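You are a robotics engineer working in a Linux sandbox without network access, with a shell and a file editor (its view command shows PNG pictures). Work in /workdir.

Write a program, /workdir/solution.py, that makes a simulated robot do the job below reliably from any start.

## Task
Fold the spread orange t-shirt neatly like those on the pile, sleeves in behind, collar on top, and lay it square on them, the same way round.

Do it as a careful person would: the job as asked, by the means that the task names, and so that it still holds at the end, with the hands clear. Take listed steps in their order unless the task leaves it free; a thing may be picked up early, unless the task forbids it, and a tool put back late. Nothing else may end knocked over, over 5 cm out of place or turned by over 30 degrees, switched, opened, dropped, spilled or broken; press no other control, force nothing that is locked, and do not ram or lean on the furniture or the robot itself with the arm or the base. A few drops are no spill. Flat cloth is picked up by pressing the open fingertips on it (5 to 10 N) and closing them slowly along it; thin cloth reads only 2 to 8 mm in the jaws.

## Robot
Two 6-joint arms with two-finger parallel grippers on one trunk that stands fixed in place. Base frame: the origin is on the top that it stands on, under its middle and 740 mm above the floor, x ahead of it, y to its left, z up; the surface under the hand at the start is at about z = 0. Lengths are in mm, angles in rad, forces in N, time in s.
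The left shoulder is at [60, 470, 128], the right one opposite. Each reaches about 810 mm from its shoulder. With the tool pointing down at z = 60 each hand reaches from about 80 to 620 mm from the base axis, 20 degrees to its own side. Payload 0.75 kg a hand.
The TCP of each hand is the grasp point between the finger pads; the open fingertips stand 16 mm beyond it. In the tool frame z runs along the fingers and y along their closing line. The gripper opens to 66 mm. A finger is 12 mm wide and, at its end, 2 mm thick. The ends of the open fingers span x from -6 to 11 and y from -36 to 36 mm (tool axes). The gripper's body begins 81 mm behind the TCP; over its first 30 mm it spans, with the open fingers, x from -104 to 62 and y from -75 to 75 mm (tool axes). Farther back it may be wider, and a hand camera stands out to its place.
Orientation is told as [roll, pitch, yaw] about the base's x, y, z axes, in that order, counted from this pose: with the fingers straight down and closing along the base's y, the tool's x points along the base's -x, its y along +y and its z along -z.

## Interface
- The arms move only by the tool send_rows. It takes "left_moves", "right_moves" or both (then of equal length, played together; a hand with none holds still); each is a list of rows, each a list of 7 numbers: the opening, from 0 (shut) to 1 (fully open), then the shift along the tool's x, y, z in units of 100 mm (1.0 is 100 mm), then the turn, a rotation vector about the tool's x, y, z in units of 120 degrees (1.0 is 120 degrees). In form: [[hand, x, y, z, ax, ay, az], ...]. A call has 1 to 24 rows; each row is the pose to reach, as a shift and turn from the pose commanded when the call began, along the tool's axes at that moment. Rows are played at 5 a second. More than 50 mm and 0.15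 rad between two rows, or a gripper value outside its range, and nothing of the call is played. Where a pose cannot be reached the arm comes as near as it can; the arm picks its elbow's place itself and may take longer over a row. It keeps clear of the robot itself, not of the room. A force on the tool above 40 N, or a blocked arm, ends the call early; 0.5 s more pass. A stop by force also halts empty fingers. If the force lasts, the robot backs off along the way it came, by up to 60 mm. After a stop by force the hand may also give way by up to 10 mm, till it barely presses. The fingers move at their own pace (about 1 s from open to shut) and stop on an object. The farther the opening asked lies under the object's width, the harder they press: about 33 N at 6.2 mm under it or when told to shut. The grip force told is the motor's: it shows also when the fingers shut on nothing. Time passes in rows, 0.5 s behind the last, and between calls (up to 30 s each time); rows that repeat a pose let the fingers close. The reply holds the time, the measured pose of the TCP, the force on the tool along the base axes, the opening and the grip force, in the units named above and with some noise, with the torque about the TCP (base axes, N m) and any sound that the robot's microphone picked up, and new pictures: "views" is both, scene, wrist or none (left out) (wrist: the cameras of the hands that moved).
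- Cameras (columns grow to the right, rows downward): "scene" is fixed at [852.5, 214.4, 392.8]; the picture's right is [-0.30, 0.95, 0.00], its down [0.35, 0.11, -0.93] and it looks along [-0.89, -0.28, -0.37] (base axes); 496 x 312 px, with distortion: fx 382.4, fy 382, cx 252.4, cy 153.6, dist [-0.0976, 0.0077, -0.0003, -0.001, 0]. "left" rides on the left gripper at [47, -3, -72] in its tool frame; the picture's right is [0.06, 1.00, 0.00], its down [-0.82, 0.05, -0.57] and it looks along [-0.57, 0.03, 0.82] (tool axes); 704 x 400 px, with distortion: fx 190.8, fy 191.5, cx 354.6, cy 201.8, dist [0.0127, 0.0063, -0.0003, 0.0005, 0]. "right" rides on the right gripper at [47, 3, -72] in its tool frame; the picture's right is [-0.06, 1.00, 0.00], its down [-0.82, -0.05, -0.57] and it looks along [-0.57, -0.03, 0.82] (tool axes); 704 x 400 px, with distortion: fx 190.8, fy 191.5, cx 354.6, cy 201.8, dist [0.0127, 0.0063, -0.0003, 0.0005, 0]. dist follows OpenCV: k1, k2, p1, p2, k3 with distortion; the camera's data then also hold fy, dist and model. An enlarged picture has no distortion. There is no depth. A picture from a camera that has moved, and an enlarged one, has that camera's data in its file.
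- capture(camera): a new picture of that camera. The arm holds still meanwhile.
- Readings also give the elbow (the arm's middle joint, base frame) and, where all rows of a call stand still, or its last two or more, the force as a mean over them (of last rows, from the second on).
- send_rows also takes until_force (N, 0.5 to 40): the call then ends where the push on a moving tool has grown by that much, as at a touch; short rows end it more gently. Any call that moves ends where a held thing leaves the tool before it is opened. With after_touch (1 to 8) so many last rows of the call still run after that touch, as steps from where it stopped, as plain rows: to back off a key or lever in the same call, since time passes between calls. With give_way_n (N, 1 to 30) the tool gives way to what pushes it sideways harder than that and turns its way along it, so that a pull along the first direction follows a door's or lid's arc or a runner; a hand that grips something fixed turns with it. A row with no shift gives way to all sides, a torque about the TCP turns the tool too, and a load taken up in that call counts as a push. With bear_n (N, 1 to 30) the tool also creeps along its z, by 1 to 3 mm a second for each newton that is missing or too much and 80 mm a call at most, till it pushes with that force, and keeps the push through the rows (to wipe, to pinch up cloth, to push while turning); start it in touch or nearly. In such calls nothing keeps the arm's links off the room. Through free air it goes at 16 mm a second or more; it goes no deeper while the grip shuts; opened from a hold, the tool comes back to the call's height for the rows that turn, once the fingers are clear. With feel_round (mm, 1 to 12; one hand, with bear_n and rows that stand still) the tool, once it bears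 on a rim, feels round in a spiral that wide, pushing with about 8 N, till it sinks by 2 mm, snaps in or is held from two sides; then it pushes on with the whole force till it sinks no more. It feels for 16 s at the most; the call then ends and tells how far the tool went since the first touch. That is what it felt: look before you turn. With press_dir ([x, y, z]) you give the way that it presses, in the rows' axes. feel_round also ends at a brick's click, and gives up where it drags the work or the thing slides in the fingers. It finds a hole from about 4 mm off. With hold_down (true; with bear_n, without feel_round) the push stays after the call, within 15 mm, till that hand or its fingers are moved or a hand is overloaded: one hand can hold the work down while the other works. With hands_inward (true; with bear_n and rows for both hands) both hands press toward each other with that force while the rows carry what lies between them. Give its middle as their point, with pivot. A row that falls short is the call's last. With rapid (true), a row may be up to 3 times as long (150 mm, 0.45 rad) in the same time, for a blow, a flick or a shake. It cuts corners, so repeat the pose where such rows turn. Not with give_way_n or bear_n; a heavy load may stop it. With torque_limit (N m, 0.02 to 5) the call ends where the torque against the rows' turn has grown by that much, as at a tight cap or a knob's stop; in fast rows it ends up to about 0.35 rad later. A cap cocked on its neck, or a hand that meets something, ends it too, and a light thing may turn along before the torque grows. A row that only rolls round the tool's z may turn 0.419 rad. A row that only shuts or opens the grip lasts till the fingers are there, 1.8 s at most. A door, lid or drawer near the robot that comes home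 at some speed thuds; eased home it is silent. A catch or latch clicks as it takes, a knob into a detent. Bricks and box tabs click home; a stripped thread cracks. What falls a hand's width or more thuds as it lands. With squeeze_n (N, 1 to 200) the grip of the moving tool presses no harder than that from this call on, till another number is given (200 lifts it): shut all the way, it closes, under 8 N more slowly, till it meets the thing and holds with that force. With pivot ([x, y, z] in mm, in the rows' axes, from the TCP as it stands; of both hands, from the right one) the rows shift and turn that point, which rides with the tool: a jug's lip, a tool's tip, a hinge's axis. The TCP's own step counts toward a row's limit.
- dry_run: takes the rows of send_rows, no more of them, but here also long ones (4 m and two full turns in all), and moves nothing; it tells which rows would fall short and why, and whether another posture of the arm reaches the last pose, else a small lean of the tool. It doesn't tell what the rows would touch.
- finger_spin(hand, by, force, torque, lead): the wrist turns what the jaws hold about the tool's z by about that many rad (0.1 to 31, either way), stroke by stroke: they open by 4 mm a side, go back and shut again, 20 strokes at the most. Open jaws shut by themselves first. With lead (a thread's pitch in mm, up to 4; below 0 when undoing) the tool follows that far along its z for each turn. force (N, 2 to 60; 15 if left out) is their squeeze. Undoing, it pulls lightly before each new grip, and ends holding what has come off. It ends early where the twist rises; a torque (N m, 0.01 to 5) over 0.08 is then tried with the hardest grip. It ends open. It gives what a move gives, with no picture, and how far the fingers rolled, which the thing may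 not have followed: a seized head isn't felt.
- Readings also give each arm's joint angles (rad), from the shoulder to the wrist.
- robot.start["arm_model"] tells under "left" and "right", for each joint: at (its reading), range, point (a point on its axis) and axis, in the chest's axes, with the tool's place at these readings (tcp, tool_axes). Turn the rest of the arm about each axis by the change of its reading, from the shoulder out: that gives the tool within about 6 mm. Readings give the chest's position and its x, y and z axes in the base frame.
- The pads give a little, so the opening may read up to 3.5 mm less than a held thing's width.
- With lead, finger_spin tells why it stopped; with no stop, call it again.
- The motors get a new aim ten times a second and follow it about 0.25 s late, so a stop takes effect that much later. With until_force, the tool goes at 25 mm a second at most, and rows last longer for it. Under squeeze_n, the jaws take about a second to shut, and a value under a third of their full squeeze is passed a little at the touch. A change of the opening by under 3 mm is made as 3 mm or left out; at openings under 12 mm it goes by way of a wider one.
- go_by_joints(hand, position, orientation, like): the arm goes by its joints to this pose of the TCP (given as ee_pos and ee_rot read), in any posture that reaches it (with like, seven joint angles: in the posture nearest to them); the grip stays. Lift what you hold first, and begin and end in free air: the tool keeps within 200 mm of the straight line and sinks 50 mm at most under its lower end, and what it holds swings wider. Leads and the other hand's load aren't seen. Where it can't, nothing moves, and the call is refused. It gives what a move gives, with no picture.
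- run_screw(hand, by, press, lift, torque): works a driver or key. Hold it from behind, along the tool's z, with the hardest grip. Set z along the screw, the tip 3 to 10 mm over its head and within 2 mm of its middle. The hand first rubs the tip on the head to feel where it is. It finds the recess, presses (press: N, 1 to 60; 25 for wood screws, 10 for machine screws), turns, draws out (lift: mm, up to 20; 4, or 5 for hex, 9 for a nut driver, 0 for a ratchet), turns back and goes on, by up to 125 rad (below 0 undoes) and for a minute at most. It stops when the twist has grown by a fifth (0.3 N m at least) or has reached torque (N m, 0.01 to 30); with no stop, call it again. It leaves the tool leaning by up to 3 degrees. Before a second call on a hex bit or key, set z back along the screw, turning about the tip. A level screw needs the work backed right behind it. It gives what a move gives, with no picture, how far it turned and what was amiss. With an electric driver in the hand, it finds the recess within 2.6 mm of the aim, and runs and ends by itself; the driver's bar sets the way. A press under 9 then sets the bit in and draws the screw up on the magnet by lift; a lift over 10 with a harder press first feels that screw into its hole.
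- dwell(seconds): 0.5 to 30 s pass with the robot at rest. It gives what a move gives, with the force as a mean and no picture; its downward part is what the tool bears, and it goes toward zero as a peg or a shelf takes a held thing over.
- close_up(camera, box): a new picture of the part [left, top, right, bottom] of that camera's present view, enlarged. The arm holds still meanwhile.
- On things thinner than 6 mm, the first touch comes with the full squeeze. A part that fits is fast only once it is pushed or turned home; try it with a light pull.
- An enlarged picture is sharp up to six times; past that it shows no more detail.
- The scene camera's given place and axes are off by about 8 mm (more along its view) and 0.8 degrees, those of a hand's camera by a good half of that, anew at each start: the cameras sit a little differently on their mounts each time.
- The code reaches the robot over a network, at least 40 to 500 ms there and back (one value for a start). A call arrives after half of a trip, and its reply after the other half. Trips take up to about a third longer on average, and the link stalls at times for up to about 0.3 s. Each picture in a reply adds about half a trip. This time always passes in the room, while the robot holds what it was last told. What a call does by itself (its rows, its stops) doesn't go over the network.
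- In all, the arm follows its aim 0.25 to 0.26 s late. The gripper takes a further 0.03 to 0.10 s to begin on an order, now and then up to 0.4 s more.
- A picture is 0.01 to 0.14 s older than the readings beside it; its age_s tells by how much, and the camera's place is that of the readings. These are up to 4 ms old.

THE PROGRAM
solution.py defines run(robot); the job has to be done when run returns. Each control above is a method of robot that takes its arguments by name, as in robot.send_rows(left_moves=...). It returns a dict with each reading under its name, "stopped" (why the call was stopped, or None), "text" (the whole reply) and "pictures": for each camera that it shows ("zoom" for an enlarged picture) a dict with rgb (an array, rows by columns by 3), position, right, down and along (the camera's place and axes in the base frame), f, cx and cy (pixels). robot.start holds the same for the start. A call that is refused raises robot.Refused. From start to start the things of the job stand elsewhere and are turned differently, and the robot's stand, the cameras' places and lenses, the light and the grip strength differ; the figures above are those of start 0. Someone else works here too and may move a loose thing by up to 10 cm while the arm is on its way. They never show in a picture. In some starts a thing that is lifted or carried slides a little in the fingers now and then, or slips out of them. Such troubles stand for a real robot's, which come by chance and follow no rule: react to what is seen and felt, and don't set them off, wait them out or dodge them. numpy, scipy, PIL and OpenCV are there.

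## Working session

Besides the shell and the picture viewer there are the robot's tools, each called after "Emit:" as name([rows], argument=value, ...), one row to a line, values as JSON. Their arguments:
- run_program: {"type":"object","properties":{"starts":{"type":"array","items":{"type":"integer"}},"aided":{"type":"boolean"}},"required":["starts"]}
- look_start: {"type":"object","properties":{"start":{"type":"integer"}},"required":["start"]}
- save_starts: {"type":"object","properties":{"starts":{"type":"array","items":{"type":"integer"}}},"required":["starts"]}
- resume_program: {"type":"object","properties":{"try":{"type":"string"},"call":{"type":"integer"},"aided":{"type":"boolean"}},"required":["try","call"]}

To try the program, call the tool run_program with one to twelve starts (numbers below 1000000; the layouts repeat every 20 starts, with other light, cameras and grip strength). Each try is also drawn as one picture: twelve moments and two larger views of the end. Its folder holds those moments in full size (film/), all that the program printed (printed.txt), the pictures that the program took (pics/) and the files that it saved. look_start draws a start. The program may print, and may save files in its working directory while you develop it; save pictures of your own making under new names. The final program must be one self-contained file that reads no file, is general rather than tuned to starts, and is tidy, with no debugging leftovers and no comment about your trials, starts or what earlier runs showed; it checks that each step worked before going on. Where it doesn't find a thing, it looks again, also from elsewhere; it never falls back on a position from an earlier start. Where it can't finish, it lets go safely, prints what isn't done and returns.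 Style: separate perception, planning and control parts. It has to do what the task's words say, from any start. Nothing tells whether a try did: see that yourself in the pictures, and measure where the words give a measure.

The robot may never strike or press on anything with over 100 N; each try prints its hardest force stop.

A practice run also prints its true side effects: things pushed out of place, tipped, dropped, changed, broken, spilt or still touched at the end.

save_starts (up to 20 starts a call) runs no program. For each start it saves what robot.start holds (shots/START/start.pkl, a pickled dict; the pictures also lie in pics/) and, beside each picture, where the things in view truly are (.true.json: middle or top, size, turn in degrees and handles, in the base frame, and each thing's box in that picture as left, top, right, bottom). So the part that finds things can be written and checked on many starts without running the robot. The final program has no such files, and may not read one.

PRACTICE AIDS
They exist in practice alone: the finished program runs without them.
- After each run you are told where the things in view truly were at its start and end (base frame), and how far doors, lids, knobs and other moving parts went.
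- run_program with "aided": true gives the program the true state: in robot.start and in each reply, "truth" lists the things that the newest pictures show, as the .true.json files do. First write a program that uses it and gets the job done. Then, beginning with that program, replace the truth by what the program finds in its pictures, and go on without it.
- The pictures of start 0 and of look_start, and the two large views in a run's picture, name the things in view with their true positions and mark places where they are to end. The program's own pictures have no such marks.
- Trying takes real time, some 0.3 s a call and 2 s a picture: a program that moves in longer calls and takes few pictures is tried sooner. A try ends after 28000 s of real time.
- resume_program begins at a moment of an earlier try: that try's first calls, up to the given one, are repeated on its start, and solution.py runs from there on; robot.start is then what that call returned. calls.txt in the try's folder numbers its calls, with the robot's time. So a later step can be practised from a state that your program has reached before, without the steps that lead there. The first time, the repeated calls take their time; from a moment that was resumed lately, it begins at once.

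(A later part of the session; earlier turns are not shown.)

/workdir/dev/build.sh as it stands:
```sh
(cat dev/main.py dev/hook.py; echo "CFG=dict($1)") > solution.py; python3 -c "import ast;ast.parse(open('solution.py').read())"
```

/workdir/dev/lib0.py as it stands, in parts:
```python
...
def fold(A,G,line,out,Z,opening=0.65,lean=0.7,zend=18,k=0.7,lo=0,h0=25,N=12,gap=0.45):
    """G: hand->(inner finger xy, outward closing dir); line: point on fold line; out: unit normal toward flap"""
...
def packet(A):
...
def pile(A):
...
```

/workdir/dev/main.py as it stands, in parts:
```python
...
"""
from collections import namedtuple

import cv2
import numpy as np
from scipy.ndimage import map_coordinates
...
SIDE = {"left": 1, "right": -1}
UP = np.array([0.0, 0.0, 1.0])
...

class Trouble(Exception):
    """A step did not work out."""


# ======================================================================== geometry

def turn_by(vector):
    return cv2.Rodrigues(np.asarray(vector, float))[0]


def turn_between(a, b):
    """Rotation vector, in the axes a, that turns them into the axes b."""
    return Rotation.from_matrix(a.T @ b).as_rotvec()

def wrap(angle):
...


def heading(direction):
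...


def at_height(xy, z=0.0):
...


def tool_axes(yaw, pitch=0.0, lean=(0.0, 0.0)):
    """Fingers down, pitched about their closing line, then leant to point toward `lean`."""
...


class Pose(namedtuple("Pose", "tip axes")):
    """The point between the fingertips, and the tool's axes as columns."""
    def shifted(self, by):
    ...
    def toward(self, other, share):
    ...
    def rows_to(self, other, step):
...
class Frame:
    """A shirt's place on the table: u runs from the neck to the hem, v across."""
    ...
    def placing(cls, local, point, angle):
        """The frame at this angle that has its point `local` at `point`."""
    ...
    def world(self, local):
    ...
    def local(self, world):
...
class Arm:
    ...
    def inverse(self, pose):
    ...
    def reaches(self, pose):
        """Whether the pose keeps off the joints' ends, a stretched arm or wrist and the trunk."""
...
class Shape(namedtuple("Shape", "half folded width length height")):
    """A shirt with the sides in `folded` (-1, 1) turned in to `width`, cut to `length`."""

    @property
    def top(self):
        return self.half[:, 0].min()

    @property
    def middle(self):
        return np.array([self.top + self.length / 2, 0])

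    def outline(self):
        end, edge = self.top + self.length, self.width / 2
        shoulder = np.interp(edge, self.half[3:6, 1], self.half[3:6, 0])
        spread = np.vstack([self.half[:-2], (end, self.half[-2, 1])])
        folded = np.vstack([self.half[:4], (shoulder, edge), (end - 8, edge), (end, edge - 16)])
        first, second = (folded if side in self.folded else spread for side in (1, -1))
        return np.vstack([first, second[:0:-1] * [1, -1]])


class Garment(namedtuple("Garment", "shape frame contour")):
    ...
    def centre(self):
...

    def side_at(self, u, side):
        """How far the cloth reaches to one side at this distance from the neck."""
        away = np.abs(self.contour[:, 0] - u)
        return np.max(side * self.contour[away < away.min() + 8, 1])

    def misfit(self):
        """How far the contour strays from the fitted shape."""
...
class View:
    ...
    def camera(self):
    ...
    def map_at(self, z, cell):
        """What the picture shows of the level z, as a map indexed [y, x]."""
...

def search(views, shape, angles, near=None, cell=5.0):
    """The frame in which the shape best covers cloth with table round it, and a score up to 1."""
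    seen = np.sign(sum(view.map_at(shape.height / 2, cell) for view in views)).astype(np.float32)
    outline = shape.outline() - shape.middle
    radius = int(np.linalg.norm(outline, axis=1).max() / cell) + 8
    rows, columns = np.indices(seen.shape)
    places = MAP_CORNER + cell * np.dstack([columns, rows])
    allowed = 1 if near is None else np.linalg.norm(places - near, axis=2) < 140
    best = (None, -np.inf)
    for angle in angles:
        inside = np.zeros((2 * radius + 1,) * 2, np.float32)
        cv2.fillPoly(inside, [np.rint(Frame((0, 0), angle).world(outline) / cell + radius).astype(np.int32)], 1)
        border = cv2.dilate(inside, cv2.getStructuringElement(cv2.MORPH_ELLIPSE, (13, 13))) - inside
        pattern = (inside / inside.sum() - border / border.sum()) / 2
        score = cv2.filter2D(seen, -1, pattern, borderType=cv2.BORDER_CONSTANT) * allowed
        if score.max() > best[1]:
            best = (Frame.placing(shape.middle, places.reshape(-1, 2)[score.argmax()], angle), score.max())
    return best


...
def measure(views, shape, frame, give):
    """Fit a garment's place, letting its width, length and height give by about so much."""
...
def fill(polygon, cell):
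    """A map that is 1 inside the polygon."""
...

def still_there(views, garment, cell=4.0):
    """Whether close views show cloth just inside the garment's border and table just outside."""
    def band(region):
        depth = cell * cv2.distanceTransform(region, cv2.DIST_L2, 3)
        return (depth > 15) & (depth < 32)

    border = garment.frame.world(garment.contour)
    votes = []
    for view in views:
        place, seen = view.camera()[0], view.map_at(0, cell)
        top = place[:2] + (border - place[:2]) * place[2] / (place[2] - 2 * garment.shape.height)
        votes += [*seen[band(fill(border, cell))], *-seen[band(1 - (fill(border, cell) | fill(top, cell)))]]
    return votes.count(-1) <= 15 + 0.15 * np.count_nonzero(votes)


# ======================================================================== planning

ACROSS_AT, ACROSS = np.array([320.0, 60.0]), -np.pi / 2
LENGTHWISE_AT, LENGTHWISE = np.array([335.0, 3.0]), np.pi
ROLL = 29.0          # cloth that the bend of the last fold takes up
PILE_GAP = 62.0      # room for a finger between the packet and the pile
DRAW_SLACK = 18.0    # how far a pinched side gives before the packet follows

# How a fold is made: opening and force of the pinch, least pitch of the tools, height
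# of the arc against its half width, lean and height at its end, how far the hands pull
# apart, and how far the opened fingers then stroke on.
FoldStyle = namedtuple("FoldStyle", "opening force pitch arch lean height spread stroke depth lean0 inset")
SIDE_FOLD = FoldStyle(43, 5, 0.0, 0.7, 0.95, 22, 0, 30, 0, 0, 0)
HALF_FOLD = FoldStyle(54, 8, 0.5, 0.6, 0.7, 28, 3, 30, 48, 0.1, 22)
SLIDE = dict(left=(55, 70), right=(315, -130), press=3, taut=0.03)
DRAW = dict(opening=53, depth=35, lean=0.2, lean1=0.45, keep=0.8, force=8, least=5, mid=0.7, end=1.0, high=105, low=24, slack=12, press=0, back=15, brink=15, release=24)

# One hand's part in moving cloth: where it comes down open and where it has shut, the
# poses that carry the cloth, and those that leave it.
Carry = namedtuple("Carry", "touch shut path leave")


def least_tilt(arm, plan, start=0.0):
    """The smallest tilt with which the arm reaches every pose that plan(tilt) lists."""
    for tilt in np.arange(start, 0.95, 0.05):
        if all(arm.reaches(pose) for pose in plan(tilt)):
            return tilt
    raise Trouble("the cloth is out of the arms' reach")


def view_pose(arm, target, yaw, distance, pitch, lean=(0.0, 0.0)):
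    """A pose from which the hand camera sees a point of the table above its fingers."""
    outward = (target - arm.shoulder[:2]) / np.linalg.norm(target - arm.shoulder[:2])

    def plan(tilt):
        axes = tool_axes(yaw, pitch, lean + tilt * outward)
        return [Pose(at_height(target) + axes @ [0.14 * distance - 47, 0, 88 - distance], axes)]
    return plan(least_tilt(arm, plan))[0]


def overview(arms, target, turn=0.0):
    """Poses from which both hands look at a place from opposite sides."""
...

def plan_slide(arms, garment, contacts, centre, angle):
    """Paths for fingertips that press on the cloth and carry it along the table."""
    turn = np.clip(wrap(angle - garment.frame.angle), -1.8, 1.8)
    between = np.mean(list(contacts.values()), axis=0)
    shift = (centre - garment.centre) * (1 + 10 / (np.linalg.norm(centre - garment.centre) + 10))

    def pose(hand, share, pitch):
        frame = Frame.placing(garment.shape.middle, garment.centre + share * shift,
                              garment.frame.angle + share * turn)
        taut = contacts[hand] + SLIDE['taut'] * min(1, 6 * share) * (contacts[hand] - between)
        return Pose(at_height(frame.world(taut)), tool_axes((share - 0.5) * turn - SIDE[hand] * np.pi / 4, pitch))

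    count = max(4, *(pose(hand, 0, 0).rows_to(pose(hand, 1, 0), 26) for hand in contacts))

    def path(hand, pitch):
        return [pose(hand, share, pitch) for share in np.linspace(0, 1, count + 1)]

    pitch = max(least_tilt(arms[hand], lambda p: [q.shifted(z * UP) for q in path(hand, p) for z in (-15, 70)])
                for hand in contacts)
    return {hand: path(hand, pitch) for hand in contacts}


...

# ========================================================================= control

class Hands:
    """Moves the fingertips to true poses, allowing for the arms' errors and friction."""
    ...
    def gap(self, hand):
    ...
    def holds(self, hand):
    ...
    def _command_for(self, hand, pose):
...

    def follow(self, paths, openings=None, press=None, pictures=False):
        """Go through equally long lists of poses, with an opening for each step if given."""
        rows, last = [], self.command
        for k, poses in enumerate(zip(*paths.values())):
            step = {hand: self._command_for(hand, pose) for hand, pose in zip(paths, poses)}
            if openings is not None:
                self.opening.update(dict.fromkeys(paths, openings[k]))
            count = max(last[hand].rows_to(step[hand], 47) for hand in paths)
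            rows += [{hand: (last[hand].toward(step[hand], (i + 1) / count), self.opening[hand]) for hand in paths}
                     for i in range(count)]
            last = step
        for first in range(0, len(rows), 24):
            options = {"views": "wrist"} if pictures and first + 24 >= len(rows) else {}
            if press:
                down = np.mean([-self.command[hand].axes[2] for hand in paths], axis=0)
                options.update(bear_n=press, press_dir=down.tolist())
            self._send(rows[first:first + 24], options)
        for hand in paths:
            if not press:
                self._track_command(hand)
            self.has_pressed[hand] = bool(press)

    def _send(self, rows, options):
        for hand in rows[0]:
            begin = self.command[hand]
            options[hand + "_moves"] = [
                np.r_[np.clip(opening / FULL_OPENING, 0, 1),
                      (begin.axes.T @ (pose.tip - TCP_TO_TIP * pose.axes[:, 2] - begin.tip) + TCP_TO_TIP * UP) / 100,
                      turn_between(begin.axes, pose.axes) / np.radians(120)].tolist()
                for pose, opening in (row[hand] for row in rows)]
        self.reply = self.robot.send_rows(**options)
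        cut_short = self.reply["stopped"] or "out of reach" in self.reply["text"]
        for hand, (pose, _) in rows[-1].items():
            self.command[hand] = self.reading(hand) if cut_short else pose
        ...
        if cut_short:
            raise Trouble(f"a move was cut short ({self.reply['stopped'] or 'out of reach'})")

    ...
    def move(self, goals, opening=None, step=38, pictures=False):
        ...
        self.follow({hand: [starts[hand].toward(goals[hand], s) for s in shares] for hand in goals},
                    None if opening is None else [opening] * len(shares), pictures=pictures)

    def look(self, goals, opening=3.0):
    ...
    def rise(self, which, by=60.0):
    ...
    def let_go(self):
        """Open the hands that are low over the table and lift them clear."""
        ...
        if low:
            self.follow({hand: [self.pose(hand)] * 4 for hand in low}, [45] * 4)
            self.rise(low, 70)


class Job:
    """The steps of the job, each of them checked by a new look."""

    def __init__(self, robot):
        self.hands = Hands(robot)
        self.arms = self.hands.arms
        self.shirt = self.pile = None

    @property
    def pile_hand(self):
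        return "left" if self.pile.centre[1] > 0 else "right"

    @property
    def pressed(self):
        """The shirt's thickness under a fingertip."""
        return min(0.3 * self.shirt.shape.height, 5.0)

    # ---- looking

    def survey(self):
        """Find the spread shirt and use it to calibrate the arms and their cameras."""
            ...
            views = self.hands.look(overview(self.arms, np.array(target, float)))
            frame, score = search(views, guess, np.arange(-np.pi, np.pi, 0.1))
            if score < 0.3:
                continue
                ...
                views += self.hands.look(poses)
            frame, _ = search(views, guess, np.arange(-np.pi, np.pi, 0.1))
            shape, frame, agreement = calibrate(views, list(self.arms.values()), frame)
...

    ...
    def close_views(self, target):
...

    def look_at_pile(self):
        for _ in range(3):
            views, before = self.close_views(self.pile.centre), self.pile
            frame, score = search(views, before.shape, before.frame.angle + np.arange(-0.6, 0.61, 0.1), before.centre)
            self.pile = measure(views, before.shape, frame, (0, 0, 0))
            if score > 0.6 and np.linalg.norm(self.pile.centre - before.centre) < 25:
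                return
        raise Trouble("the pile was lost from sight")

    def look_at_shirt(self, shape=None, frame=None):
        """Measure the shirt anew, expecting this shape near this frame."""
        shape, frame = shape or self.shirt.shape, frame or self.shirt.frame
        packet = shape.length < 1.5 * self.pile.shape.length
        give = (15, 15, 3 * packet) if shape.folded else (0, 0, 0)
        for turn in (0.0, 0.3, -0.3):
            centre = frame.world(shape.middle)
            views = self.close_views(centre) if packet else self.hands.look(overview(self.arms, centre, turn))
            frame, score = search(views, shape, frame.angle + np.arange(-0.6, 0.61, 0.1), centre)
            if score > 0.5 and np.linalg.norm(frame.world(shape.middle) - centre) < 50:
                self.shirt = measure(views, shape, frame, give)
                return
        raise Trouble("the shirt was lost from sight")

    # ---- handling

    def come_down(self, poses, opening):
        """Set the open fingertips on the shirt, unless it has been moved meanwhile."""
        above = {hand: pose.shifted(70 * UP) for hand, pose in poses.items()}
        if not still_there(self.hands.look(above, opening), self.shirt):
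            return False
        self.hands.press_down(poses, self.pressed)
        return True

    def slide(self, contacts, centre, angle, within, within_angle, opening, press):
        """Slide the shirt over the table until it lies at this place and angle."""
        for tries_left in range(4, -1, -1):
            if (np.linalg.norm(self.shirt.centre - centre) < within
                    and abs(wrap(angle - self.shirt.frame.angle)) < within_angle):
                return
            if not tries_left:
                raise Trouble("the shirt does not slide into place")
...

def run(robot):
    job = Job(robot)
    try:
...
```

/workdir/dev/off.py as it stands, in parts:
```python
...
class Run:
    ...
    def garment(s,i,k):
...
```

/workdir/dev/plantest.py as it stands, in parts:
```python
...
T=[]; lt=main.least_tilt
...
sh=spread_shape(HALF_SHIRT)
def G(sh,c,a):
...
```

```bash
cd /workdir/dev; cp main.py main_031.py; python3 - <<'E'
s=open('main.py').read()
head=s[:s.index('# ======================================================================== planning')]
head=head.replace('''class Trouble(Exception):
    """A step did not work out."""
''','''class Trouble(Exception):
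    """A step did not work out."""


class CutShort(Trouble):
    """A move ended before its last row."""


def attempts(failure, count=4):
    """Count the tries at a step, and give up when they are spent."""
    yield from range(count)
    raise Trouble(failure)
''')
head=head.replace('''    def outline(self):
        end, edge''','''    @property
    def is_packet(self):
        return self.length < 0.7 * np.ptp(self.half[:, 0])

    def side_in(self, side, width):
        return self._replace(folded=self.folded + (side,), width=width, height=self.height + 3)

    def halved(self):
        """Folded in half, the hem fills out the slope of the shoulders."""
        half = self.half.copy()
        half[:6, 0] = np.minimum(half[:6, 0], self.top + 11)
        return self._replace(half=half, length=self.length / 2 - 7, height=2.7 * self.height)

    def outline(self):
        end, edge''')
open('main.py','w').write(head+'''# ======================================================================== planning

# Where the shirt has to lie for both hands to reach its sides, and then its two ends.
ACROSS_AT, ACROSS = np.array([320.0, 60.0]), -np.pi / 2
LENGTHWISE_AT, LENGTHWISE = np.array([333.0, 6.0]), np.pi

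HOVER = 70.0         # height from which the fingers come down
PILE_GAP = 62.0      # room for a finger between the packet and the pile
OVERLAP = 14.0       # how far past the hem the collar is carried, as it springs back
DRAW_SLACK = 18.0    # how far a pinched side gives before the packet follows
DRAW_SKEW = 9.0      # how far drawing shifts the packet's upper half on the lower

# A pinch: its opening, its force on the table, and the least gap that shows it has the cloth.
Pinch = namedtuple("Pinch", "opening force least_gap")
SIDE_PINCH, SHOULDER_PINCH, PACKET_PINCH = Pinch(43, 5, 0.9), Pinch(54, 8, 1.5), Pinch(53, 8, 4.6)

# A fold: its pinch, the tools' least pitch, their lean at its start and end, the height of
# the arc against its half width, the height at its end, and how far the hands pull apart.
Fold = namedtuple("Fold", "pinch pitch leans arch height spread")
SIDE_FOLD = Fold(SIDE_PINCH, 0.0, (0.0, 0.95), 0.7, 22, 0)
HALF_FOLD = Fold(SHOULDER_PINCH, 0.5, (-0.1, 0.7), 0.6, 28, 3)

# A slide: the fingers' opening and force, and how near its goal the cloth has to get.
Slide = namedtuple("Slide", "opening force within within_angle")
SPREAD_SLIDE, STRIP_SLIDE, PACKET_SLIDE = Slide(66, 3, 25, 0.13), Slide(53, 4, 20, 0.08), Slide(66, 6, 20, 0.12)


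class Carry(namedtuple("Carry", "touch shut path leave")):
    """One hand's poses: coming down open, having shut, carrying the cloth, and leaving it."""

    def poses(self):
        return [self.touch.shifted(HOVER * UP), self.touch.shifted(-15 * UP), *self.path, *self.leave]


def least_tilt(arm, plan, start=0.0):
    """The smallest tilt with which the arm reaches every pose that plan(tilt) lists."""
    for tilt in np.arange(start, 0.95, 0.05):
        if all(arm.reaches(pose) for pose in plan(tilt)):
            return tilt
    raise Trouble("the cloth is out of the arms' reach")


'''+s[s.index('def view_pose'):s.index('def plan_slide')]+'''def spread_contacts(shape):
    """Where to press on the spread shirt, best first: far apart, they turn it without rucks."""
    size = np.array([shape.length, shape.width])
    return [{"left": size * [0.12, 0.21], "right": size * [share, -0.39]}
            for share in (0.7, 0.66, 0.62, 0.55, 0.45, 0.3)]


def strip_contacts(shape):
    size = np.array([shape.length, shape.width])
    return [{"left": size * [0.22, -0.27], "right": size * [share, 0.27]} for share in (0.78, 0.68)]


def plan_slide(arms, garment, choices, centre, angle):
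    """Fingertip paths for the first choice of contacts in reach, and the frame they lead to."""
    turn = np.clip(wrap(angle - garment.frame.angle), -1.8, 1.8)
    for contacts in choices:
        with suppress(Trouble):
            return (slide_paths(arms, garment, contacts, centre - garment.centre, turn),
                    Frame.placing(garment.shape.middle, centre, garment.frame.angle + turn))
    raise Trouble("the shirt lies out of the arms' reach")


def slide_paths(arms, garment, contacts, shift, turn):
    """The fingertips keep the cloth taut between them, and go a little too far as they trail."""
    between = np.mean(list(contacts.values()), axis=0)
    shift = shift * (1 + 10 / (np.linalg.norm(shift) + 10))

    def pose(hand, share, pitch):
        frame = Frame.placing(garment.shape.middle, garment.centre + share * shift,
                              garment.frame.angle + share * turn)
        taut = contacts[hand] + 0.03 * min(1, 6 * share) * (contacts[hand] - between)
        return Pose(at_height(frame.world(taut)), tool_axes((share - 0.5) * turn - SIDE[hand] * np.pi / 4, pitch))

    count = max(4, *(pose(hand, 0, 0).rows_to(pose(hand, 1, 0), 26) for hand in contacts))

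    def path(hand, pitch):
        return [pose(hand, share, pitch) for share in np.linspace(0, 1, count + 1)]

    pitch = max(least_tilt(arms[hand], lambda p: [q.shifted(z * UP) for q in path(hand, p) for z in (-15, HOVER)])
                for hand in contacts)
    return {hand: path(hand, pitch) for hand in contacts}


def plan_fold(arms, grips, out, fold):
    """Turn a flap over against the direction `out`. grips: hand -> (point held, its travel)."""
    def carry(hand, first_pitch, last_pitch):
        point, travel = grips[hand]
        apart = np.array([-out[1], out[0]]) * np.sign(out[0]) * SIDE[hand]

        def pose(share):
            xy = point - out * travel * (1 - np.cos(np.pi * share)) / 2 + apart * fold.spread * min(1, 4 * share)
            z = fold.arch * travel / 2 * np.sin(np.pi * share) + fold.height * share
            pitch = first_pitch + share * (last_pitch - first_pitch)
            lean = np.interp(share, [0, 0.85], fold.leans)
            return Pose(at_height(xy, z), tool_axes(heading(-apart), pitch, out * lean))

        # The opened fingers stroke on, which lays the flap's end flat.
        stroked = pose(1).shifted(at_height(-30 * out))
        return Carry(pose(0).shifted(at_height(out * fold.pinch.opening / 2)), pose(0),
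                     [pose(share) for share in np.linspace(0, 1, 16)[1:]],
                     [pose(1).toward(stroked, 0.5), stroked, stroked.shifted(25 * UP), stroked.shifted(60 * UP)])

    first = max(least_tilt(arms[hand], lambda p: carry(hand, p, p).poses()[:3], fold.pitch) for hand in grips)
    last = max(least_tilt(arms[hand], lambda p: carry(hand, first, p).poses()[8:], fold.pitch) for hand in grips)
    return {hand: carry(hand, first, last) for hand in grips}


def side_grips(shirt, side, width):
    """Grips on what still lies open of a side: the sleeve's end and the hem's corner."""
    upper = shirt.contour[shirt.contour[:, 0] < shirt.shape.middle[0]]
    sleeve_u, sleeve_v = upper[np.argmax(side * upper[:, 1])] * [1, side]
    hem_u = shirt.shape.top + shirt.shape.length - 35
    held = {"left": (sleeve_u + 8, sleeve_v - 48, 11), "right": (hem_u, shirt.side_at(hem_u, side) - 33, 1)}
    return {hand: (shirt.frame.world((u, side * v)), 2 * (v - ease) - width)
            for hand, (u, v, ease) in held.items() if 2 * (v - ease) - width > 20}


def plan_half_fold(arms, strip, pile):
    """Both hands take the shoulders by their edge and lay them over the hem."""
    depth = 48
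    u = strip.shape.top + depth
    travel = strip.shape.length + OVERLAP - 2 * depth
    grips = {hand: (strip.frame.world((u, -side * (strip.side_at(u + 20, -side) - 22))), travel)
             for hand, side in SIDE.items()}
    return plan_fold(arms, grips, -strip.frame.u - open_side(pile) * DRAW_SKEW / travel, HALF_FOLD)


def open_side(pile):
    """The direction from the pile to its long side that faces the middle of the table."""
    return pile.frame.v * np.sign(pile.frame.v @ (LENGTHWISE_AT - pile.centre))


def plan_draw(arms, hand, packet, pile):
    """Pinch the packet's side, draw it over the pile with the far side trailing, and lay it down.

    It is lifted so high that its corners clear the pile, yet not so steeply that it opens.
    """
    back, reach = open_side(pile), PACKET_PINCH.opening / 2
    inset = packet.shape.width / 2 - 30
    start = packet.centre - inset * packet.frame.v * np.sign(packet.frame.v @ back)
    end = pile.centre - (inset + DRAW_SLACK) * back
    way = (start - end) @ back
    ground = pile.shape.height if (start - pile.centre) @ back < pile.shape.width / 2 else 0.0
    high, low = pile.shape.height + min(88, 30 + 0.4 * way), pile.shape.height + 24
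    lifted, over = start - min(35, way / 3) * back, end + min(55, way / 3) * back
    yaw, askew = heading(back) + SIDE[hand] * np.pi / 2, wrap(packet.frame.angle - pile.frame.angle)

    def carry(pitch):
        def pose(xy, z, lean, turn=0.0):
            return Pose(at_height(xy, z), tool_axes(yaw + turn, pitch, lean * back))

        # Leant, the outer finger comes down lower than the inner one and gets under all layers.
        touch = pose(start - back * reach * np.cos(0.3), ground + reach * np.sin(0.3) - 4, 0.3, askew)
        stages = [pose(start, ground, 0.45, askew), pose(start, (ground + high) / 2, 0.3, askew / 2),
                  pose(lifted, high, 0.15), pose(over, high, 0.15),
                  pose((over + end) / 2, (high + low) / 2, 0.3), pose(end, low, 0.7)]
        path = [a.toward(b, (k + 1) / count)
                for a, b, count in zip(stages, stages[1:], (3, 3, 8, 5, 5)) for k in range(count)]
        leave = [path[-1].shifted(at_height(-away * back, up)) for away, up in ((15, 5), (32, 12), (50, 25), (60, 60))]
        return Carry(touch, stages[0], path, leave)

    return {hand: carry(least_tilt(arms[hand], lambda p: carry(p).poses()))}


'''+s[s.index('# ========================================================================= control'):s.index('class Job:')]+'''class Job:
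    """The steps of the job, each of them checked by a new look."""

    def __init__(self, robot):
        self.hands = Hands(robot)
        self.arms = self.hands.arms
        self.shirt = self.pile = None

    @property
    def pile_hand(self):
        return "left" if self.pile.centre[1] > 0 else "right"

    def on_cloth(self, pose):
        """The pose raised by the shirt's thickness under a fingertip."""
        return pose.shifted(min(0.3 * self.shirt.shape.height, 5.0) * UP)

    # ---- looking

'''+s[s.index('    def survey(self):'):s.index('    def look_at_pile(self):')]+'''    def look_at_pile(self):
        for _ in attempts("the pile was lost from sight"):
            views, before = self.close_views(self.pile.centre), self.pile
            frame, score = search_near(views, before.shape, before.frame)
            self.pile = measure(views, before.shape, frame, (0, 0, 0))
            if score > 0.6 and np.linalg.norm(self.pile.centre - before.centre) < 25:
                return

    def look_at_shirt(self, *expected):
        """Measure the shirt anew, as that pair of shape and frame which fits it best."""
        expected = expected or [self.shirt[:2]]
        shape, frame = expected[0]
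        for attempt in attempts("the shirt was lost from sight"):
            aim = frame.world(shape.middle)
            if shape.is_packet:
                views = self.close_views(aim - [20 * attempt, 0])
            else:
                views = self.hands.look(overview(self.arms, aim, 0.15 * attempt))
            shape, frame, score = max(((shape, *search_near(views, shape, frame)) for shape, frame in expected),
                                      key=lambda found: found[2])
            if score > 0.5 and np.linalg.norm(frame.world(shape.middle) - aim) < 50:
                give = (15, 15, 3 * shape.is_packet) if shape.folded else (0, 0, 0)
                self.shirt = measure(views, shape, frame, give)
                return

    def check_outline(self, failure):
        if self.shirt.misfit() > 45:
            raise Trouble(failure)

    # ---- handling

    def come_down(self, poses, opening):
        """Set the open fingertips on the shirt, unless it has been moved meanwhile."""
        views = self.hands.look({hand: pose.shifted(HOVER * UP) for hand, pose in poses.items()}, opening)
        if not still_there(views, [self.shirt, self.pile]):
            self.look_at_pile()
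            return False
        self.hands.move({hand: self.on_cloth(pose) for hand, pose in poses.items()}, step=18)
        return True

    def slide(self, choices, centre, angle, slide):
        """Slide the shirt over the table until it lies at this place and angle."""
        for _ in attempts("the shirt does not slide into place"):
            paths, frame = plan_slide(self.arms, self.shirt, choices, centre, angle)
            if self.come_down({hand: path[0] for hand, path in paths.items()}, slide.opening):
                self.hands.follow({hand: [self.on_cloth(pose) for pose in path[:1] * 3 + path]
                                   for hand, path in paths.items()}, press=slide.force)
                self.hands.rise(paths)
                self.shirt = self.shirt._replace(frame=frame)
            self.look_at_shirt()
            if self.shirt.lies_at(centre, angle, slide.within, slide.within_angle):
                return

    def pinch(self, carries, pinch):
        """Press on the cloth and shut the fingers along it; tell whether every hand has it."""
        if not self.come_down({hand: carry.touch for hand, carry in carries.items()}, pinch.opening):
            return False
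        shares = np.r_[np.zeros(5), np.linspace(0, 1, 7), 1]
        self.hands.follow({hand: [self.on_cloth(carry.touch.toward(carry.shut, share)) for share in shares]
                           for hand, carry in carries.items()}, pinch.opening * (1 - shares), press=pinch.force)
        if all(self.hands.gap(hand) > pinch.least_gap for hand in carries):
            return True
        self.hands.let_go()
        return False

    def carry(self, carries, pinch):
        """Pick the cloth up, carry it along its path and leave it there, if it stays in the hands."""
        if not self.pinch(carries, pinch):
            return
        paths = {hand: carry.path for hand, carry in carries.items()}
        try:
            self.hands.follow({hand: path[:5] for hand, path in paths.items()})
            if not all(self.hands.holds(hand) for hand in paths):
                raise CutShort("the cloth slipped")
            self.hands.follow({hand: path[5:] for hand, path in paths.items()})
        except CutShort:
            if not self.put_down(paths):
                return
        self.hands.follow({hand: carry.path[-1:] * 3 + carry.leave for hand, carry in carries.items()}, repeat(32))

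    def put_down(self, paths):
        """After a stop, take what is still held to the nearer end of its path; tell if that is the goal."""
        holding = [hand for hand in paths if self.hands.holds(hand)]
        hand, path = next(iter(paths.items()))
        reached = int(np.argmin([np.linalg.norm(pose.tip - self.hands.pose(hand).tip) for pose in path]))
        onward = reached > 0.6 * len(path) and 0 < len(holding) < len(paths)
        if holding:
            self.hands.follow({hand: path[reached::1 if onward else -1] for hand, path in paths.items()})
        if not onward:
            self.hands.let_go()
        return onward

    # ---- steps

    def turn_across(self):
        self.slide(spread_contacts(self.shirt.shape), ACROSS_AT, ACROSS, SPREAD_SLIDE)
        self.check_outline("the shirt no longer lies flat")

    def fold_side(self, side):
        width, spread = self.pile.shape.width, self.shirt.shape
        for _ in attempts("a side does not stay folded in"):
            grips = side_grips(self.shirt, side, width)
            if grips:
                self.carry(plan_fold(self.arms, grips, side * self.shirt.frame.v, SIDE_FOLD), SIDE_FOLD.pinch)
            self.look_at_shirt((spread.side_in(side, width), self.shirt.frame), (spread, self.shirt.frame))
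            if side in self.shirt.shape.folded and not side_grips(self.shirt, side, width):
                break
        self.check_outline("a side is folded askew")

    def fold_near_side(self):
        self.fold_side(-1)

    def fold_far_side(self):
        self.fold_side(1)

    def turn_lengthwise(self):
        self.slide(strip_contacts(self.shirt.shape), LENGTHWISE_AT, LENGTHWISE, STRIP_SLIDE)
        self.check_outline("the sides have come open")

    def fold_in_half(self):
        for _ in attempts("the shirt does not stay folded in half"):
            if not self.shirt.lies_at(LENGTHWISE_AT, LENGTHWISE, STRIP_SLIDE.within, STRIP_SLIDE.within_angle):
                self.turn_lengthwise()
            strip, frame, _ = self.shirt
            self.carry(plan_half_fold(self.arms, self.shirt, self.pile), HALF_FOLD.pinch)
            turned = Frame(frame.world((strip.top + strip.length, 0)), frame.angle + np.pi)
            self.look_at_shirt((strip.halved(), turned), (strip, frame))
            if self.shirt.shape.is_packet:
                break
        self.check_outline("the halves lie askew")

    def bring_alongside(self):
        self.look_at_pile()
        apart = (self.pile.shape.width + self.shirt.shape.width) / 2 + PILE_GAP
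        self.slide([{self.pile_hand: self.shirt.shape.middle}], self.pile.centre + apart * open_side(self.pile),
                   self.pile.frame.angle, PACKET_SLIDE)

    def lay_on_pile(self):
        raise NotImplementedError


STEPS = ["survey", "find_pile", "turn_across", "fold_near_side", "fold_far_side", "turn_lengthwise", "fold_in_half",
         "bring_alongside", "lay_on_pile"]


'''+s[s.index('def run(robot):'):])
E
```

```text
(no output)
```

```bash
cd /workdir/dev; python3 - <<'E'
s=open('main.py').read()
def rep(a,b):
    global s
    assert s.count(a)==1,(s.count(a),a); s=s.replace(a,b)
def between(a,b,new):
    global s
    i=s.index(a); j=s.index(b,i); s=s[:i]+new+s[j:]
rep("from collections import namedtuple\n","from collections import namedtuple\nfrom contextlib import suppress\nfrom itertools import repeat\n")
rep('''    def side_at(self, u, side):''','''    @property
    def border(self):
        return self.frame.world(self.contour)

    def lies_at(self, centre, angle, within, within_angle):
        return np.linalg.norm(self.centre - centre) < within and abs(wrap(angle - self.frame.angle)) < within_angle

    def side_at(self, u, side):''')
rep('''def search(views, shape, angles, near=None, cell=5.0):
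    """The frame in which the shape best covers cloth with table round it, and a score up to 1."""
    seen = np.sign(sum(view.map_at(shape.height / 2, cell) for view in views)).astype(np.float32)
''','''def search(views, shape, near=None, other=None, cell=5.0):
    """The frame in which the shape best covers cloth with table round it, and a score up to 1.

    The search may be kept near a frame, and told to disregard another garment.
    """
    seen = np.sign(sum(view.map_at(shape.height / 2, cell) for view in views)).astype(np.float32)
    if other:
        seen[fill(other.border, cell) > 0] = 0
''')
rep('''    allowed = 1 if near is None else np.linalg.norm(places - near, axis=2) < 140
''','''    allowed = np.linalg.norm(places - near.world(shape.middle), axis=2) < 140 if near else 1
    angles = near.angle + np.arange(-0.6, 0.61, 0.1) if near else np.arange(-np.pi, np.pi, 0.1)
''')
rep("frame, score = search(views, guess, np.arange(-np.pi, np.pi, 0.1))\n            if score < 0.3","frame, score = search(views, guess)\n            if score < 0.3")
rep("frame, _ = search(views, guess, np.arange(-np.pi, np.pi, 0.1))","frame, _ = search(views, guess)")
rep("search(views, guess, np.arange(-np.pi, np.pi, 0.1))","search(views, guess, other=self.shirt)")
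rep("search_near(views, before.shape, before.frame)","search(views, before.shape, before.frame, self.shirt)")
rep("search_near(views, shape, frame)","search(views, shape, frame, self.pile)")
between("def still_there(","# =====",'''def still_there(views, garments, cell=4.0):
    """Whether close views show cloth just inside the garments' borders and table just outside."""
    def band(region):
        depth = cell * cv2.distanceTransform(region, cv2.DIST_L2, 3)
        return (depth > 15) & (depth < 32)

    inside = np.max([fill(garment.border, cell) for garment in garments], axis=0)
    votes = []
    for view in views:
        place, seen, hidden = view.camera()[0], view.map_at(0, cell), inside.copy()
        for garment in garments:
            enlarged = place[2] / max(place[2] - 2 * garment.shape.height, 20)
            hidden |= fill(place[:2] + (garment.border - place[:2]) * enlarged, cell)
        votes += [*seen[band(inside)], *-seen[band(1 - hidden)]]
    return votes.count(-1) <= 15 + 0.15 * np.count_nonzero(votes)


''')
rep('''def spread_contacts(shape):''','''def across_place(shirt, pile):
    """Where to lay the shirt across the table so that its hem keeps off the pile."""
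    clear = pile.centre[1] + (pile.shape.width + shirt.shape.length) / 2 + 25
    return ACROSS_AT + [0, np.clip(clear - ACROSS_AT[1], 0, 90)]


def spread_contacts(shape):''')
rep('''    ground = pile.shape.height if (start - pile.centre) @ back < pile.shape.width / 2 else 0.0
    high, low = pile.shape.height + min(88, 30 + 0.4 * way), pile.shape.height + 24
''','''    top = pile.shape.height + ROUNDING
    ground = top if (start - pile.centre) @ back < pile.shape.width / 2 else 0.0
    high, low = top + min(78, 20 + 0.4 * way), top + 14
''')
rep("OVERLAP = 14.0","ROUNDING = 10.0      # how far a pile's top stands above its rounded outline\nOVERLAP = 14.0")
rep('''        for k, poses in enumerate(zip(*paths.values())):
            step = {hand: self._command_for(hand, pose) for hand, pose in zip(paths, poses)}
            if openings is not None:
                self.opening.update(dict.fromkeys(paths, openings[k]))
''','''        for opening, *poses in zip(openings, *paths.values()):
            step = {hand: self._command_for(hand, pose) for hand, pose in zip(paths, poses)}
            if opening is not None:
                self.opening.update(dict.fromkeys(paths, opening))
''')
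rep("def follow(self, paths, openings=None,","def follow(self, paths, openings=repeat(None),")
rep("None if opening is None else [opening] * len(shares), pictures","repeat(opening), pictures")
rep("[45] * 4)","repeat(45))")
rep('raise Trouble(f"a move was cut','raise CutShort(f"a move was cut')
rep("if score > 0.5 and np.linalg.norm(frame.world(shape.middle) - aim) < 50:","if score > 0.3 and np.linalg.norm(frame.world(shape.middle) - aim) < 50:")
between("    def come_down(","    def pinch(",'''    def come_down(self, poses, opening):
        """Set the open fingertips on the shirt, unless something has been moved meanwhile."""
        above = {hand: pose.shifted(HOVER * UP) for hand, pose in poses.items()}
        before = self.shirt, self.pile
        if not still_there(self.hands.look(above, opening), before):
            self.look_at_shirt()
            self.look_at_pile()
            if not all(now.lies_at(was.centre, was.frame.angle, 8, 0.05)
                       for now, was in zip((self.shirt, self.pile), before)):
                return False
            self.hands.move(above, opening)
        self.hands.move({hand: self.on_cloth(pose) for hand, pose in poses.items()}, step=18)
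        return True

    def slide(self, choices, centre, angle, slide):
        """Slide the shirt over the table until it lies at this place and angle."""
        tries = attempts("the shirt does not slide into place")
        while not self.shirt.lies_at(centre, angle, slide.within, slide.within_angle):
            next(tries)
            paths, frame = plan_slide(self.arms, self.shirt, choices, centre, angle)
            if self.come_down({hand: path[0] for hand, path in paths.items()}, slide.opening):
                self.hands.follow({hand: [self.on_cloth(pose) for pose in path[:1] * 3 + path]
                                   for hand, path in paths.items()}, press=slide.force)
                self.hands.rise(paths)
                self.shirt = self.shirt._replace(frame=frame)
            self.look_at_shirt()

''')
rep("spread_contacts(self.shirt.shape), ACROSS_AT,","spread_contacts(self.shirt.shape), across_place(self.shirt, self.pile),")
rep('''            grips = side_grips(self.shirt, side, width)
            if grips:''','''            self.turn_across()
            grips = side_grips(self.shirt, side, width)
            if grips:''')
rep('''            if not self.shirt.lies_at(LENGTHWISE_AT, LENGTHWISE, STRIP_SLIDE.within, STRIP_SLIDE.within_angle):
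                self.turn_lengthwise()
''','''            self.turn_lengthwise()
''')
rep('''        self.look_at_pile()
        apart =''','''        apart =''')
rep('''        raise NotImplementedError
''','''        packet = self.shirt.shape
        stacked = packet._replace(height=packet.height + self.pile.shape.height)
        tries = attempts("the folded shirt does not get onto the pile", 5)
        while (short := (self.shirt.centre - self.pile.centre) @ open_side(self.pile)) > 22:
            next(tries)
            if short > packet.width - 30:
                self.look_at_pile()
                self.bring_alongside()
            self.carry(plan_draw(self.arms, self.pile_hand, self.shirt, self.pile), PACKET_PINCH)
            self.look_at_shirt((stacked, self.pile.frame), (packet, self.shirt.frame))
        if not self.shirt.lies_at(self.pile.centre, self.pile.frame.angle, 25, 0.17):
            raise Trouble("the folded shirt does not lie square on the pile")
        self.check_outline("the folded shirt has come open on the pile")
''')
open('main.py','w').write(s)
E
python3 --version; python3 -m pyflakes main.py 2>/dev/null; cat > t7.py <<'E'
from plantest import *
main.least_tilt=lt
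for c,a in(((359,156),.12),((370,144),.09),((440,200),0)):
    g=G(sh,c,a)
    try: p,f=plan_slide(arms,g,spread_contacts(sh),ACROSS_AT,ACROSS); print(g.frame.local(p['right'][0].tip[:2]))
    except Trouble as e: print(e)
strip=sh.side_in(-1,180).side_in(1,180)._replace(length=444); pk=strip.halved(); print(pk.outline().round().tolist(),pk[1:],pk.is_packet,strip.is_packet)
for y in(-297,-347):
  pile=G(strip._replace(length=217,height=32),(437,y),0.03)
  for d in((0,0,0),(14,14,.08),(14,-14,-.08),(-14,14,-.08),(-14,-14,.08),(20,0,.08),(-20,0,.08)):
    g=G(sh,ACROSS_AT+np.array(d[:2])*1.25,ACROSS+d[2]*1.6); o=[]
    for f in [lambda s=s:plan_fold(arms,side_grips(g,s,180),s*g.frame.v,SIDE_FOLD) for s in(-1,1)]+[lambda:plan_slide(arms,G(strip,g.centre,g.frame.angle),strip_contacts(strip),LENGTHWISE_AT,LENGTHWISE),
        lambda:plan_half_fold(arms,G(strip,LENGTHWISE_AT+d[:2],LENGTHWISE+d[2]),pile), lambda:plan_draw(arms,'right',G(pk,pile.centre+[0,242]+d[:2],d[2]*1.5),pile),lambda:plan_draw(arms,'right',G(pk,pile.centre+[0,50]+d[:2],d[2]*1.5),pile)]:
        try: f(); o.append(1)
        except Trouble: o.append(0)
    print(o,end=' ')
print(); print({h:(c.shut.tip,c.path[-1].tip) for h,c in plan_half_fold(arms,G(strip,LENGTHWISE_AT,LENGTHWISE),pile).items()})
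E
python3 t7.py
```

```text
Python 3.13.15
[ 298.32 -129.48]
[ 316.4  -129.48]
[ 203.4  -129.48]
[[-5.0, 0.0], [-5.0, 29.0], [-16.0, 54.0], [-5.0, 68.0], [-5.0, 90.0], [191.0, 90.0], [199.0, 74.0], [199.0, -74.0], [191.0, -90.0], [-5.0, -90.0], [-5.0, -68.0], [-16.0, -54.0], [-5.0, -29.0]] ((-1, 1), 180, 215.0, 22.950000000000003) True False
[1, 1, 1, 1, 1, 1] [1, 1, 1, 0, 1, 1] [1, 1, 1, 0, 1, 1] [1, 1, 1, 0, 1, 1] [1, 1, 1, 1, 1, 1] [1, 1, 1, 0, 1, 1] [1, 1, 1, 1, 1, 1] [1, 1, 1, 1, 1, 1] [1, 1, 1, 0, 1, 1] [1, 1, 1, 0, 1, 1] [1, 1, 1, 0, 1, 1] [1, 1, 1, 1, 1, 1] [1, 1, 1, 0, 1, 1] [1, 1, 1, 1, 1, 1] 
{'left': (array([507.,  74.,   0.]), array([144.8,  86. ,  28. ])), 'right': (array([507., -62.,   0.]), array([144.66, -56.01,  28.  ]))}
```

```bash
cd /workdir/dev; cat > t8.py <<'E'
from plantest import *
strip=sh.side_in(-1,180).side_in(1,180)._replace(length=444); pile=G(strip._replace(length=217,height=32),(437,-297),0.03)
for a in(0,.04,-.04):
  print('angle',a)
  for x in(305,315,325,335,345,355):
    o=[]
    for y in(-20,-10,0,10,20):
        plan_half_fold(arms,G(strip,(x,y),LENGTHWISE+a),pile); o.append(f'{max(T[:2]):.2f}/{max(T[2:]):.2f}'); T.clear()
    print(x,*o)
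E
python3 t8.py
```

```text
angle 0
305 0.50/0.65 0.50/0.60 0.50/0.65 0.50/0.75 0.50/0.80
315 0.50/0.65 0.50/0.60 0.50/0.65 0.50/0.75 0.50/0.80
325 0.55/0.65 0.50/0.60 0.50/0.65 0.50/0.70 0.50/0.80
335 0.60/0.65 0.60/0.60 0.55/0.65 0.55/0.70 0.55/9.00
345 0.70/9.00 0.65/0.60 0.60/0.65 0.60/0.70 0.65/9.00
355 0.75/9.00 0.70/0.60 0.70/9.00 0.65/9.00 0.70/9.00
angle 0.04
305 0.50/0.75 0.50/0.65 0.50/0.60 0.50/0.65 0.50/0.75
315 0.50/0.75 0.50/0.65 0.50/0.60 0.50/0.65 0.50/0.70
325 0.50/0.70 0.50/0.65 0.50/0.60 0.55/0.65 0.60/0.70
335 0.55/0.70 0.55/0.65 0.55/0.60 0.60/0.65 0.65/9.00
345 0.60/0.70 0.60/0.65 0.65/0.60 0.70/9.00 0.70/9.00
355 0.65/9.00 0.70/9.00 0.70/0.60 0.75/9.00 0.80/9.00
angle -0.04
305 0.50/0.60 0.50/0.70 0.50/0.75 0.50/9.00 0.50/9.00
315 0.55/0.60 0.55/0.70 0.50/0.75 0.50/0.80 0.50/9.00
325 0.65/0.60 0.60/0.65 0.55/0.75 0.50/0.80 0.50/9.00
335 0.70/0.60 0.65/9.00 0.60/9.00 0.60/9.00 0.55/9.00
345 0.80/9.00 0.75/9.00 0.70/9.00 0.65/9.00 0.60/9.00
355 0.90/9.00 0.85/9.00 0.80/9.00 0.75/9.00 0.70/9.00
```

```bash
cd /workdir/dev; cat >> t8.py <<'E'
def why(arm,plan,start=0.):
    for t in np.arange(start,.95,.05):
        P=plan(t); bad=[(i,arm.inverse(p)[[1,2,3,4,5]],int(np.hypot(*(p.tip + np.array([(-104, -30, -127), (-104, 30, -127)]) @ p.axes.T).T[:2]).min())) for i,p in enumerate(P) if not arm.reaches(p)]
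        if not bad: return t
        if len(P)>3 and round(t*20)%2==0: print(arm.shoulder[1]>0,round(t,2),bad[0],bad[-1])
    return 9
main.least_tilt=why
plan_half_fold(arms,G(strip,(335,0),LENGTHWISE-.04),pile)
E
python3 t8.py | tail -n +22
```

```text
False 0.5 (6, array([ 0.33,  1.99, -1.25,  0.73,  0.91]), 39) (12, array([ 0.32,  1.92, -1.1 ,  0.87,  0.85]), 17)
False 0.6 (6, array([ 0.31,  2.06, -1.42,  0.66,  1.07]), 46) (12, array([ 0.28,  2.01, -1.26,  0.78,  0.99]), 32)
False 0.7 (9, array([ 0.43,  2.15, -1.76,  0.69,  1.51]), 47) (12, array([ 0.26,  2.09, -1.45,  0.71,  1.16]), 48)
False 0.8 (2, array([ 0.16,  2.  , -0.44,  0.17, -0.16]), 179) (3, array([ 0.14,  2.07, -1.24,  0.22,  0.69]), 139)
False 0.9 (1, array([ 0.2 ,  1.94,  0.54,  0.2 , -1.18]), 225) (3, array([ 0.14,  2.11, -1.73,  0.15,  1.17]), 144)
```

```bash
cd /workdir/dev; python3 - <<'E'
s=open('main.py').read()
a='''            pitch = first_pitch + share * (last_pitch - first_pitch)
            lean = np.interp(share, [0, 0.85], fold.leans)
'''
b='''            pitch = np.interp(share, [0, 0.55, 1], [first_pitch, middle_pitch, last_pitch])
            lean = np.interp(share, [0, 0.85], leans)
'''
assert a in s; s=s.replace(a,b)
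s=s.replace('''np.sign(out[0]) * SIDE[hand]
''','''np.sign(out[0]) * SIDE[hand]
        # Much pitch would stretch the wrist at the top of the arc; less lean also avoids the trunk.
        middle_pitch = min((first_pitch + last_pitch) / 2, 0.55)
        leans = fold.leans[0], fold.leans[1] - max(0, last_pitch - 0.6)
''')
s=s.replace("np.array([333.0, 6.0])","np.array([328.0, 4.0])")
open('main.py','w').write(s)
E
python3 t8.py | head -21; python3 t7.py | tail -2
```

```text
angle 0
305 0.50/0.65 0.50/0.60 0.50/0.70 0.50/0.75 0.50/0.80
315 0.50/0.65 0.50/0.60 0.50/0.65 0.50/0.75 0.50/0.80
325 0.55/0.65 0.50/0.60 0.50/0.65 0.50/0.70 0.50/0.80
335 0.60/0.65 0.60/0.60 0.55/0.65 0.55/0.70 0.55/0.80
345 0.70/0.65 0.65/0.60 0.60/0.65 0.60/0.70 0.65/0.75
355 0.75/0.60 0.70/0.60 0.70/0.65 0.65/0.70 0.70/0.75
angle 0.04
305 0.50/0.75 0.50/0.65 0.50/0.60 0.50/0.65 0.50/0.75
315 0.50/0.70 0.50/0.65 0.50/0.60 0.50/0.65 0.50/0.70
325 0.50/0.70 0.50/0.65 0.50/0.60 0.55/0.65 0.60/0.70
335 0.55/0.70 0.55/0.65 0.55/0.60 0.60/0.65 0.65/0.70
345 0.60/0.70 0.60/0.65 0.65/0.60 0.70/0.65 0.70/0.70
355 0.65/0.70 0.70/0.65 0.70/0.60 0.75/0.65 0.80/0.70
angle -0.04
305 0.50/0.60 0.50/0.70 0.50/0.75 0.50/0.80 0.50/0.85
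315 0.55/0.60 0.55/0.70 0.50/0.75 0.50/0.80 0.50/0.85
325 0.65/0.60 0.60/0.70 0.55/0.75 0.50/0.80 0.50/0.85
335 0.70/0.60 0.65/0.70 0.60/0.75 0.60/0.80 0.55/0.85
345 0.80/0.60 0.75/0.70 0.70/0.75 0.65/0.80 0.60/0.85
355 0.90/0.60 0.85/0.70 0.80/0.75 0.75/0.75 0.70/0.80
[1, 1, 1, 1, 1, 1] [1, 1, 1, 1, 1, 1] [1, 0, 1, 1, 1, 1] [1, 1, 1, 1, 1, 1] [1, 1, 1, 1, 1, 1] [1, 1, 1, 1, 1, 1] [1, 1, 1, 1, 1, 1] [1, 1, 1, 1, 1, 1] [1, 1, 1, 1, 1, 1] [1, 0, 1, 1, 1, 1] [1, 1, 1, 1, 1, 1] [1, 1, 1, 1, 1, 1] [1, 1, 1, 1, 1, 1] [1, 1, 1, 1, 1, 1] 
{'left': (array([502.,  72.,   0.]), array([139.8,  84. ,  28. ])), 'right': (array([502., -64.,   0.]), array([139.66, -58.01,  28.  ]))}
```

```bash
cd /workdir; bash dev/build.sh ""
```

```text
(no output)
```

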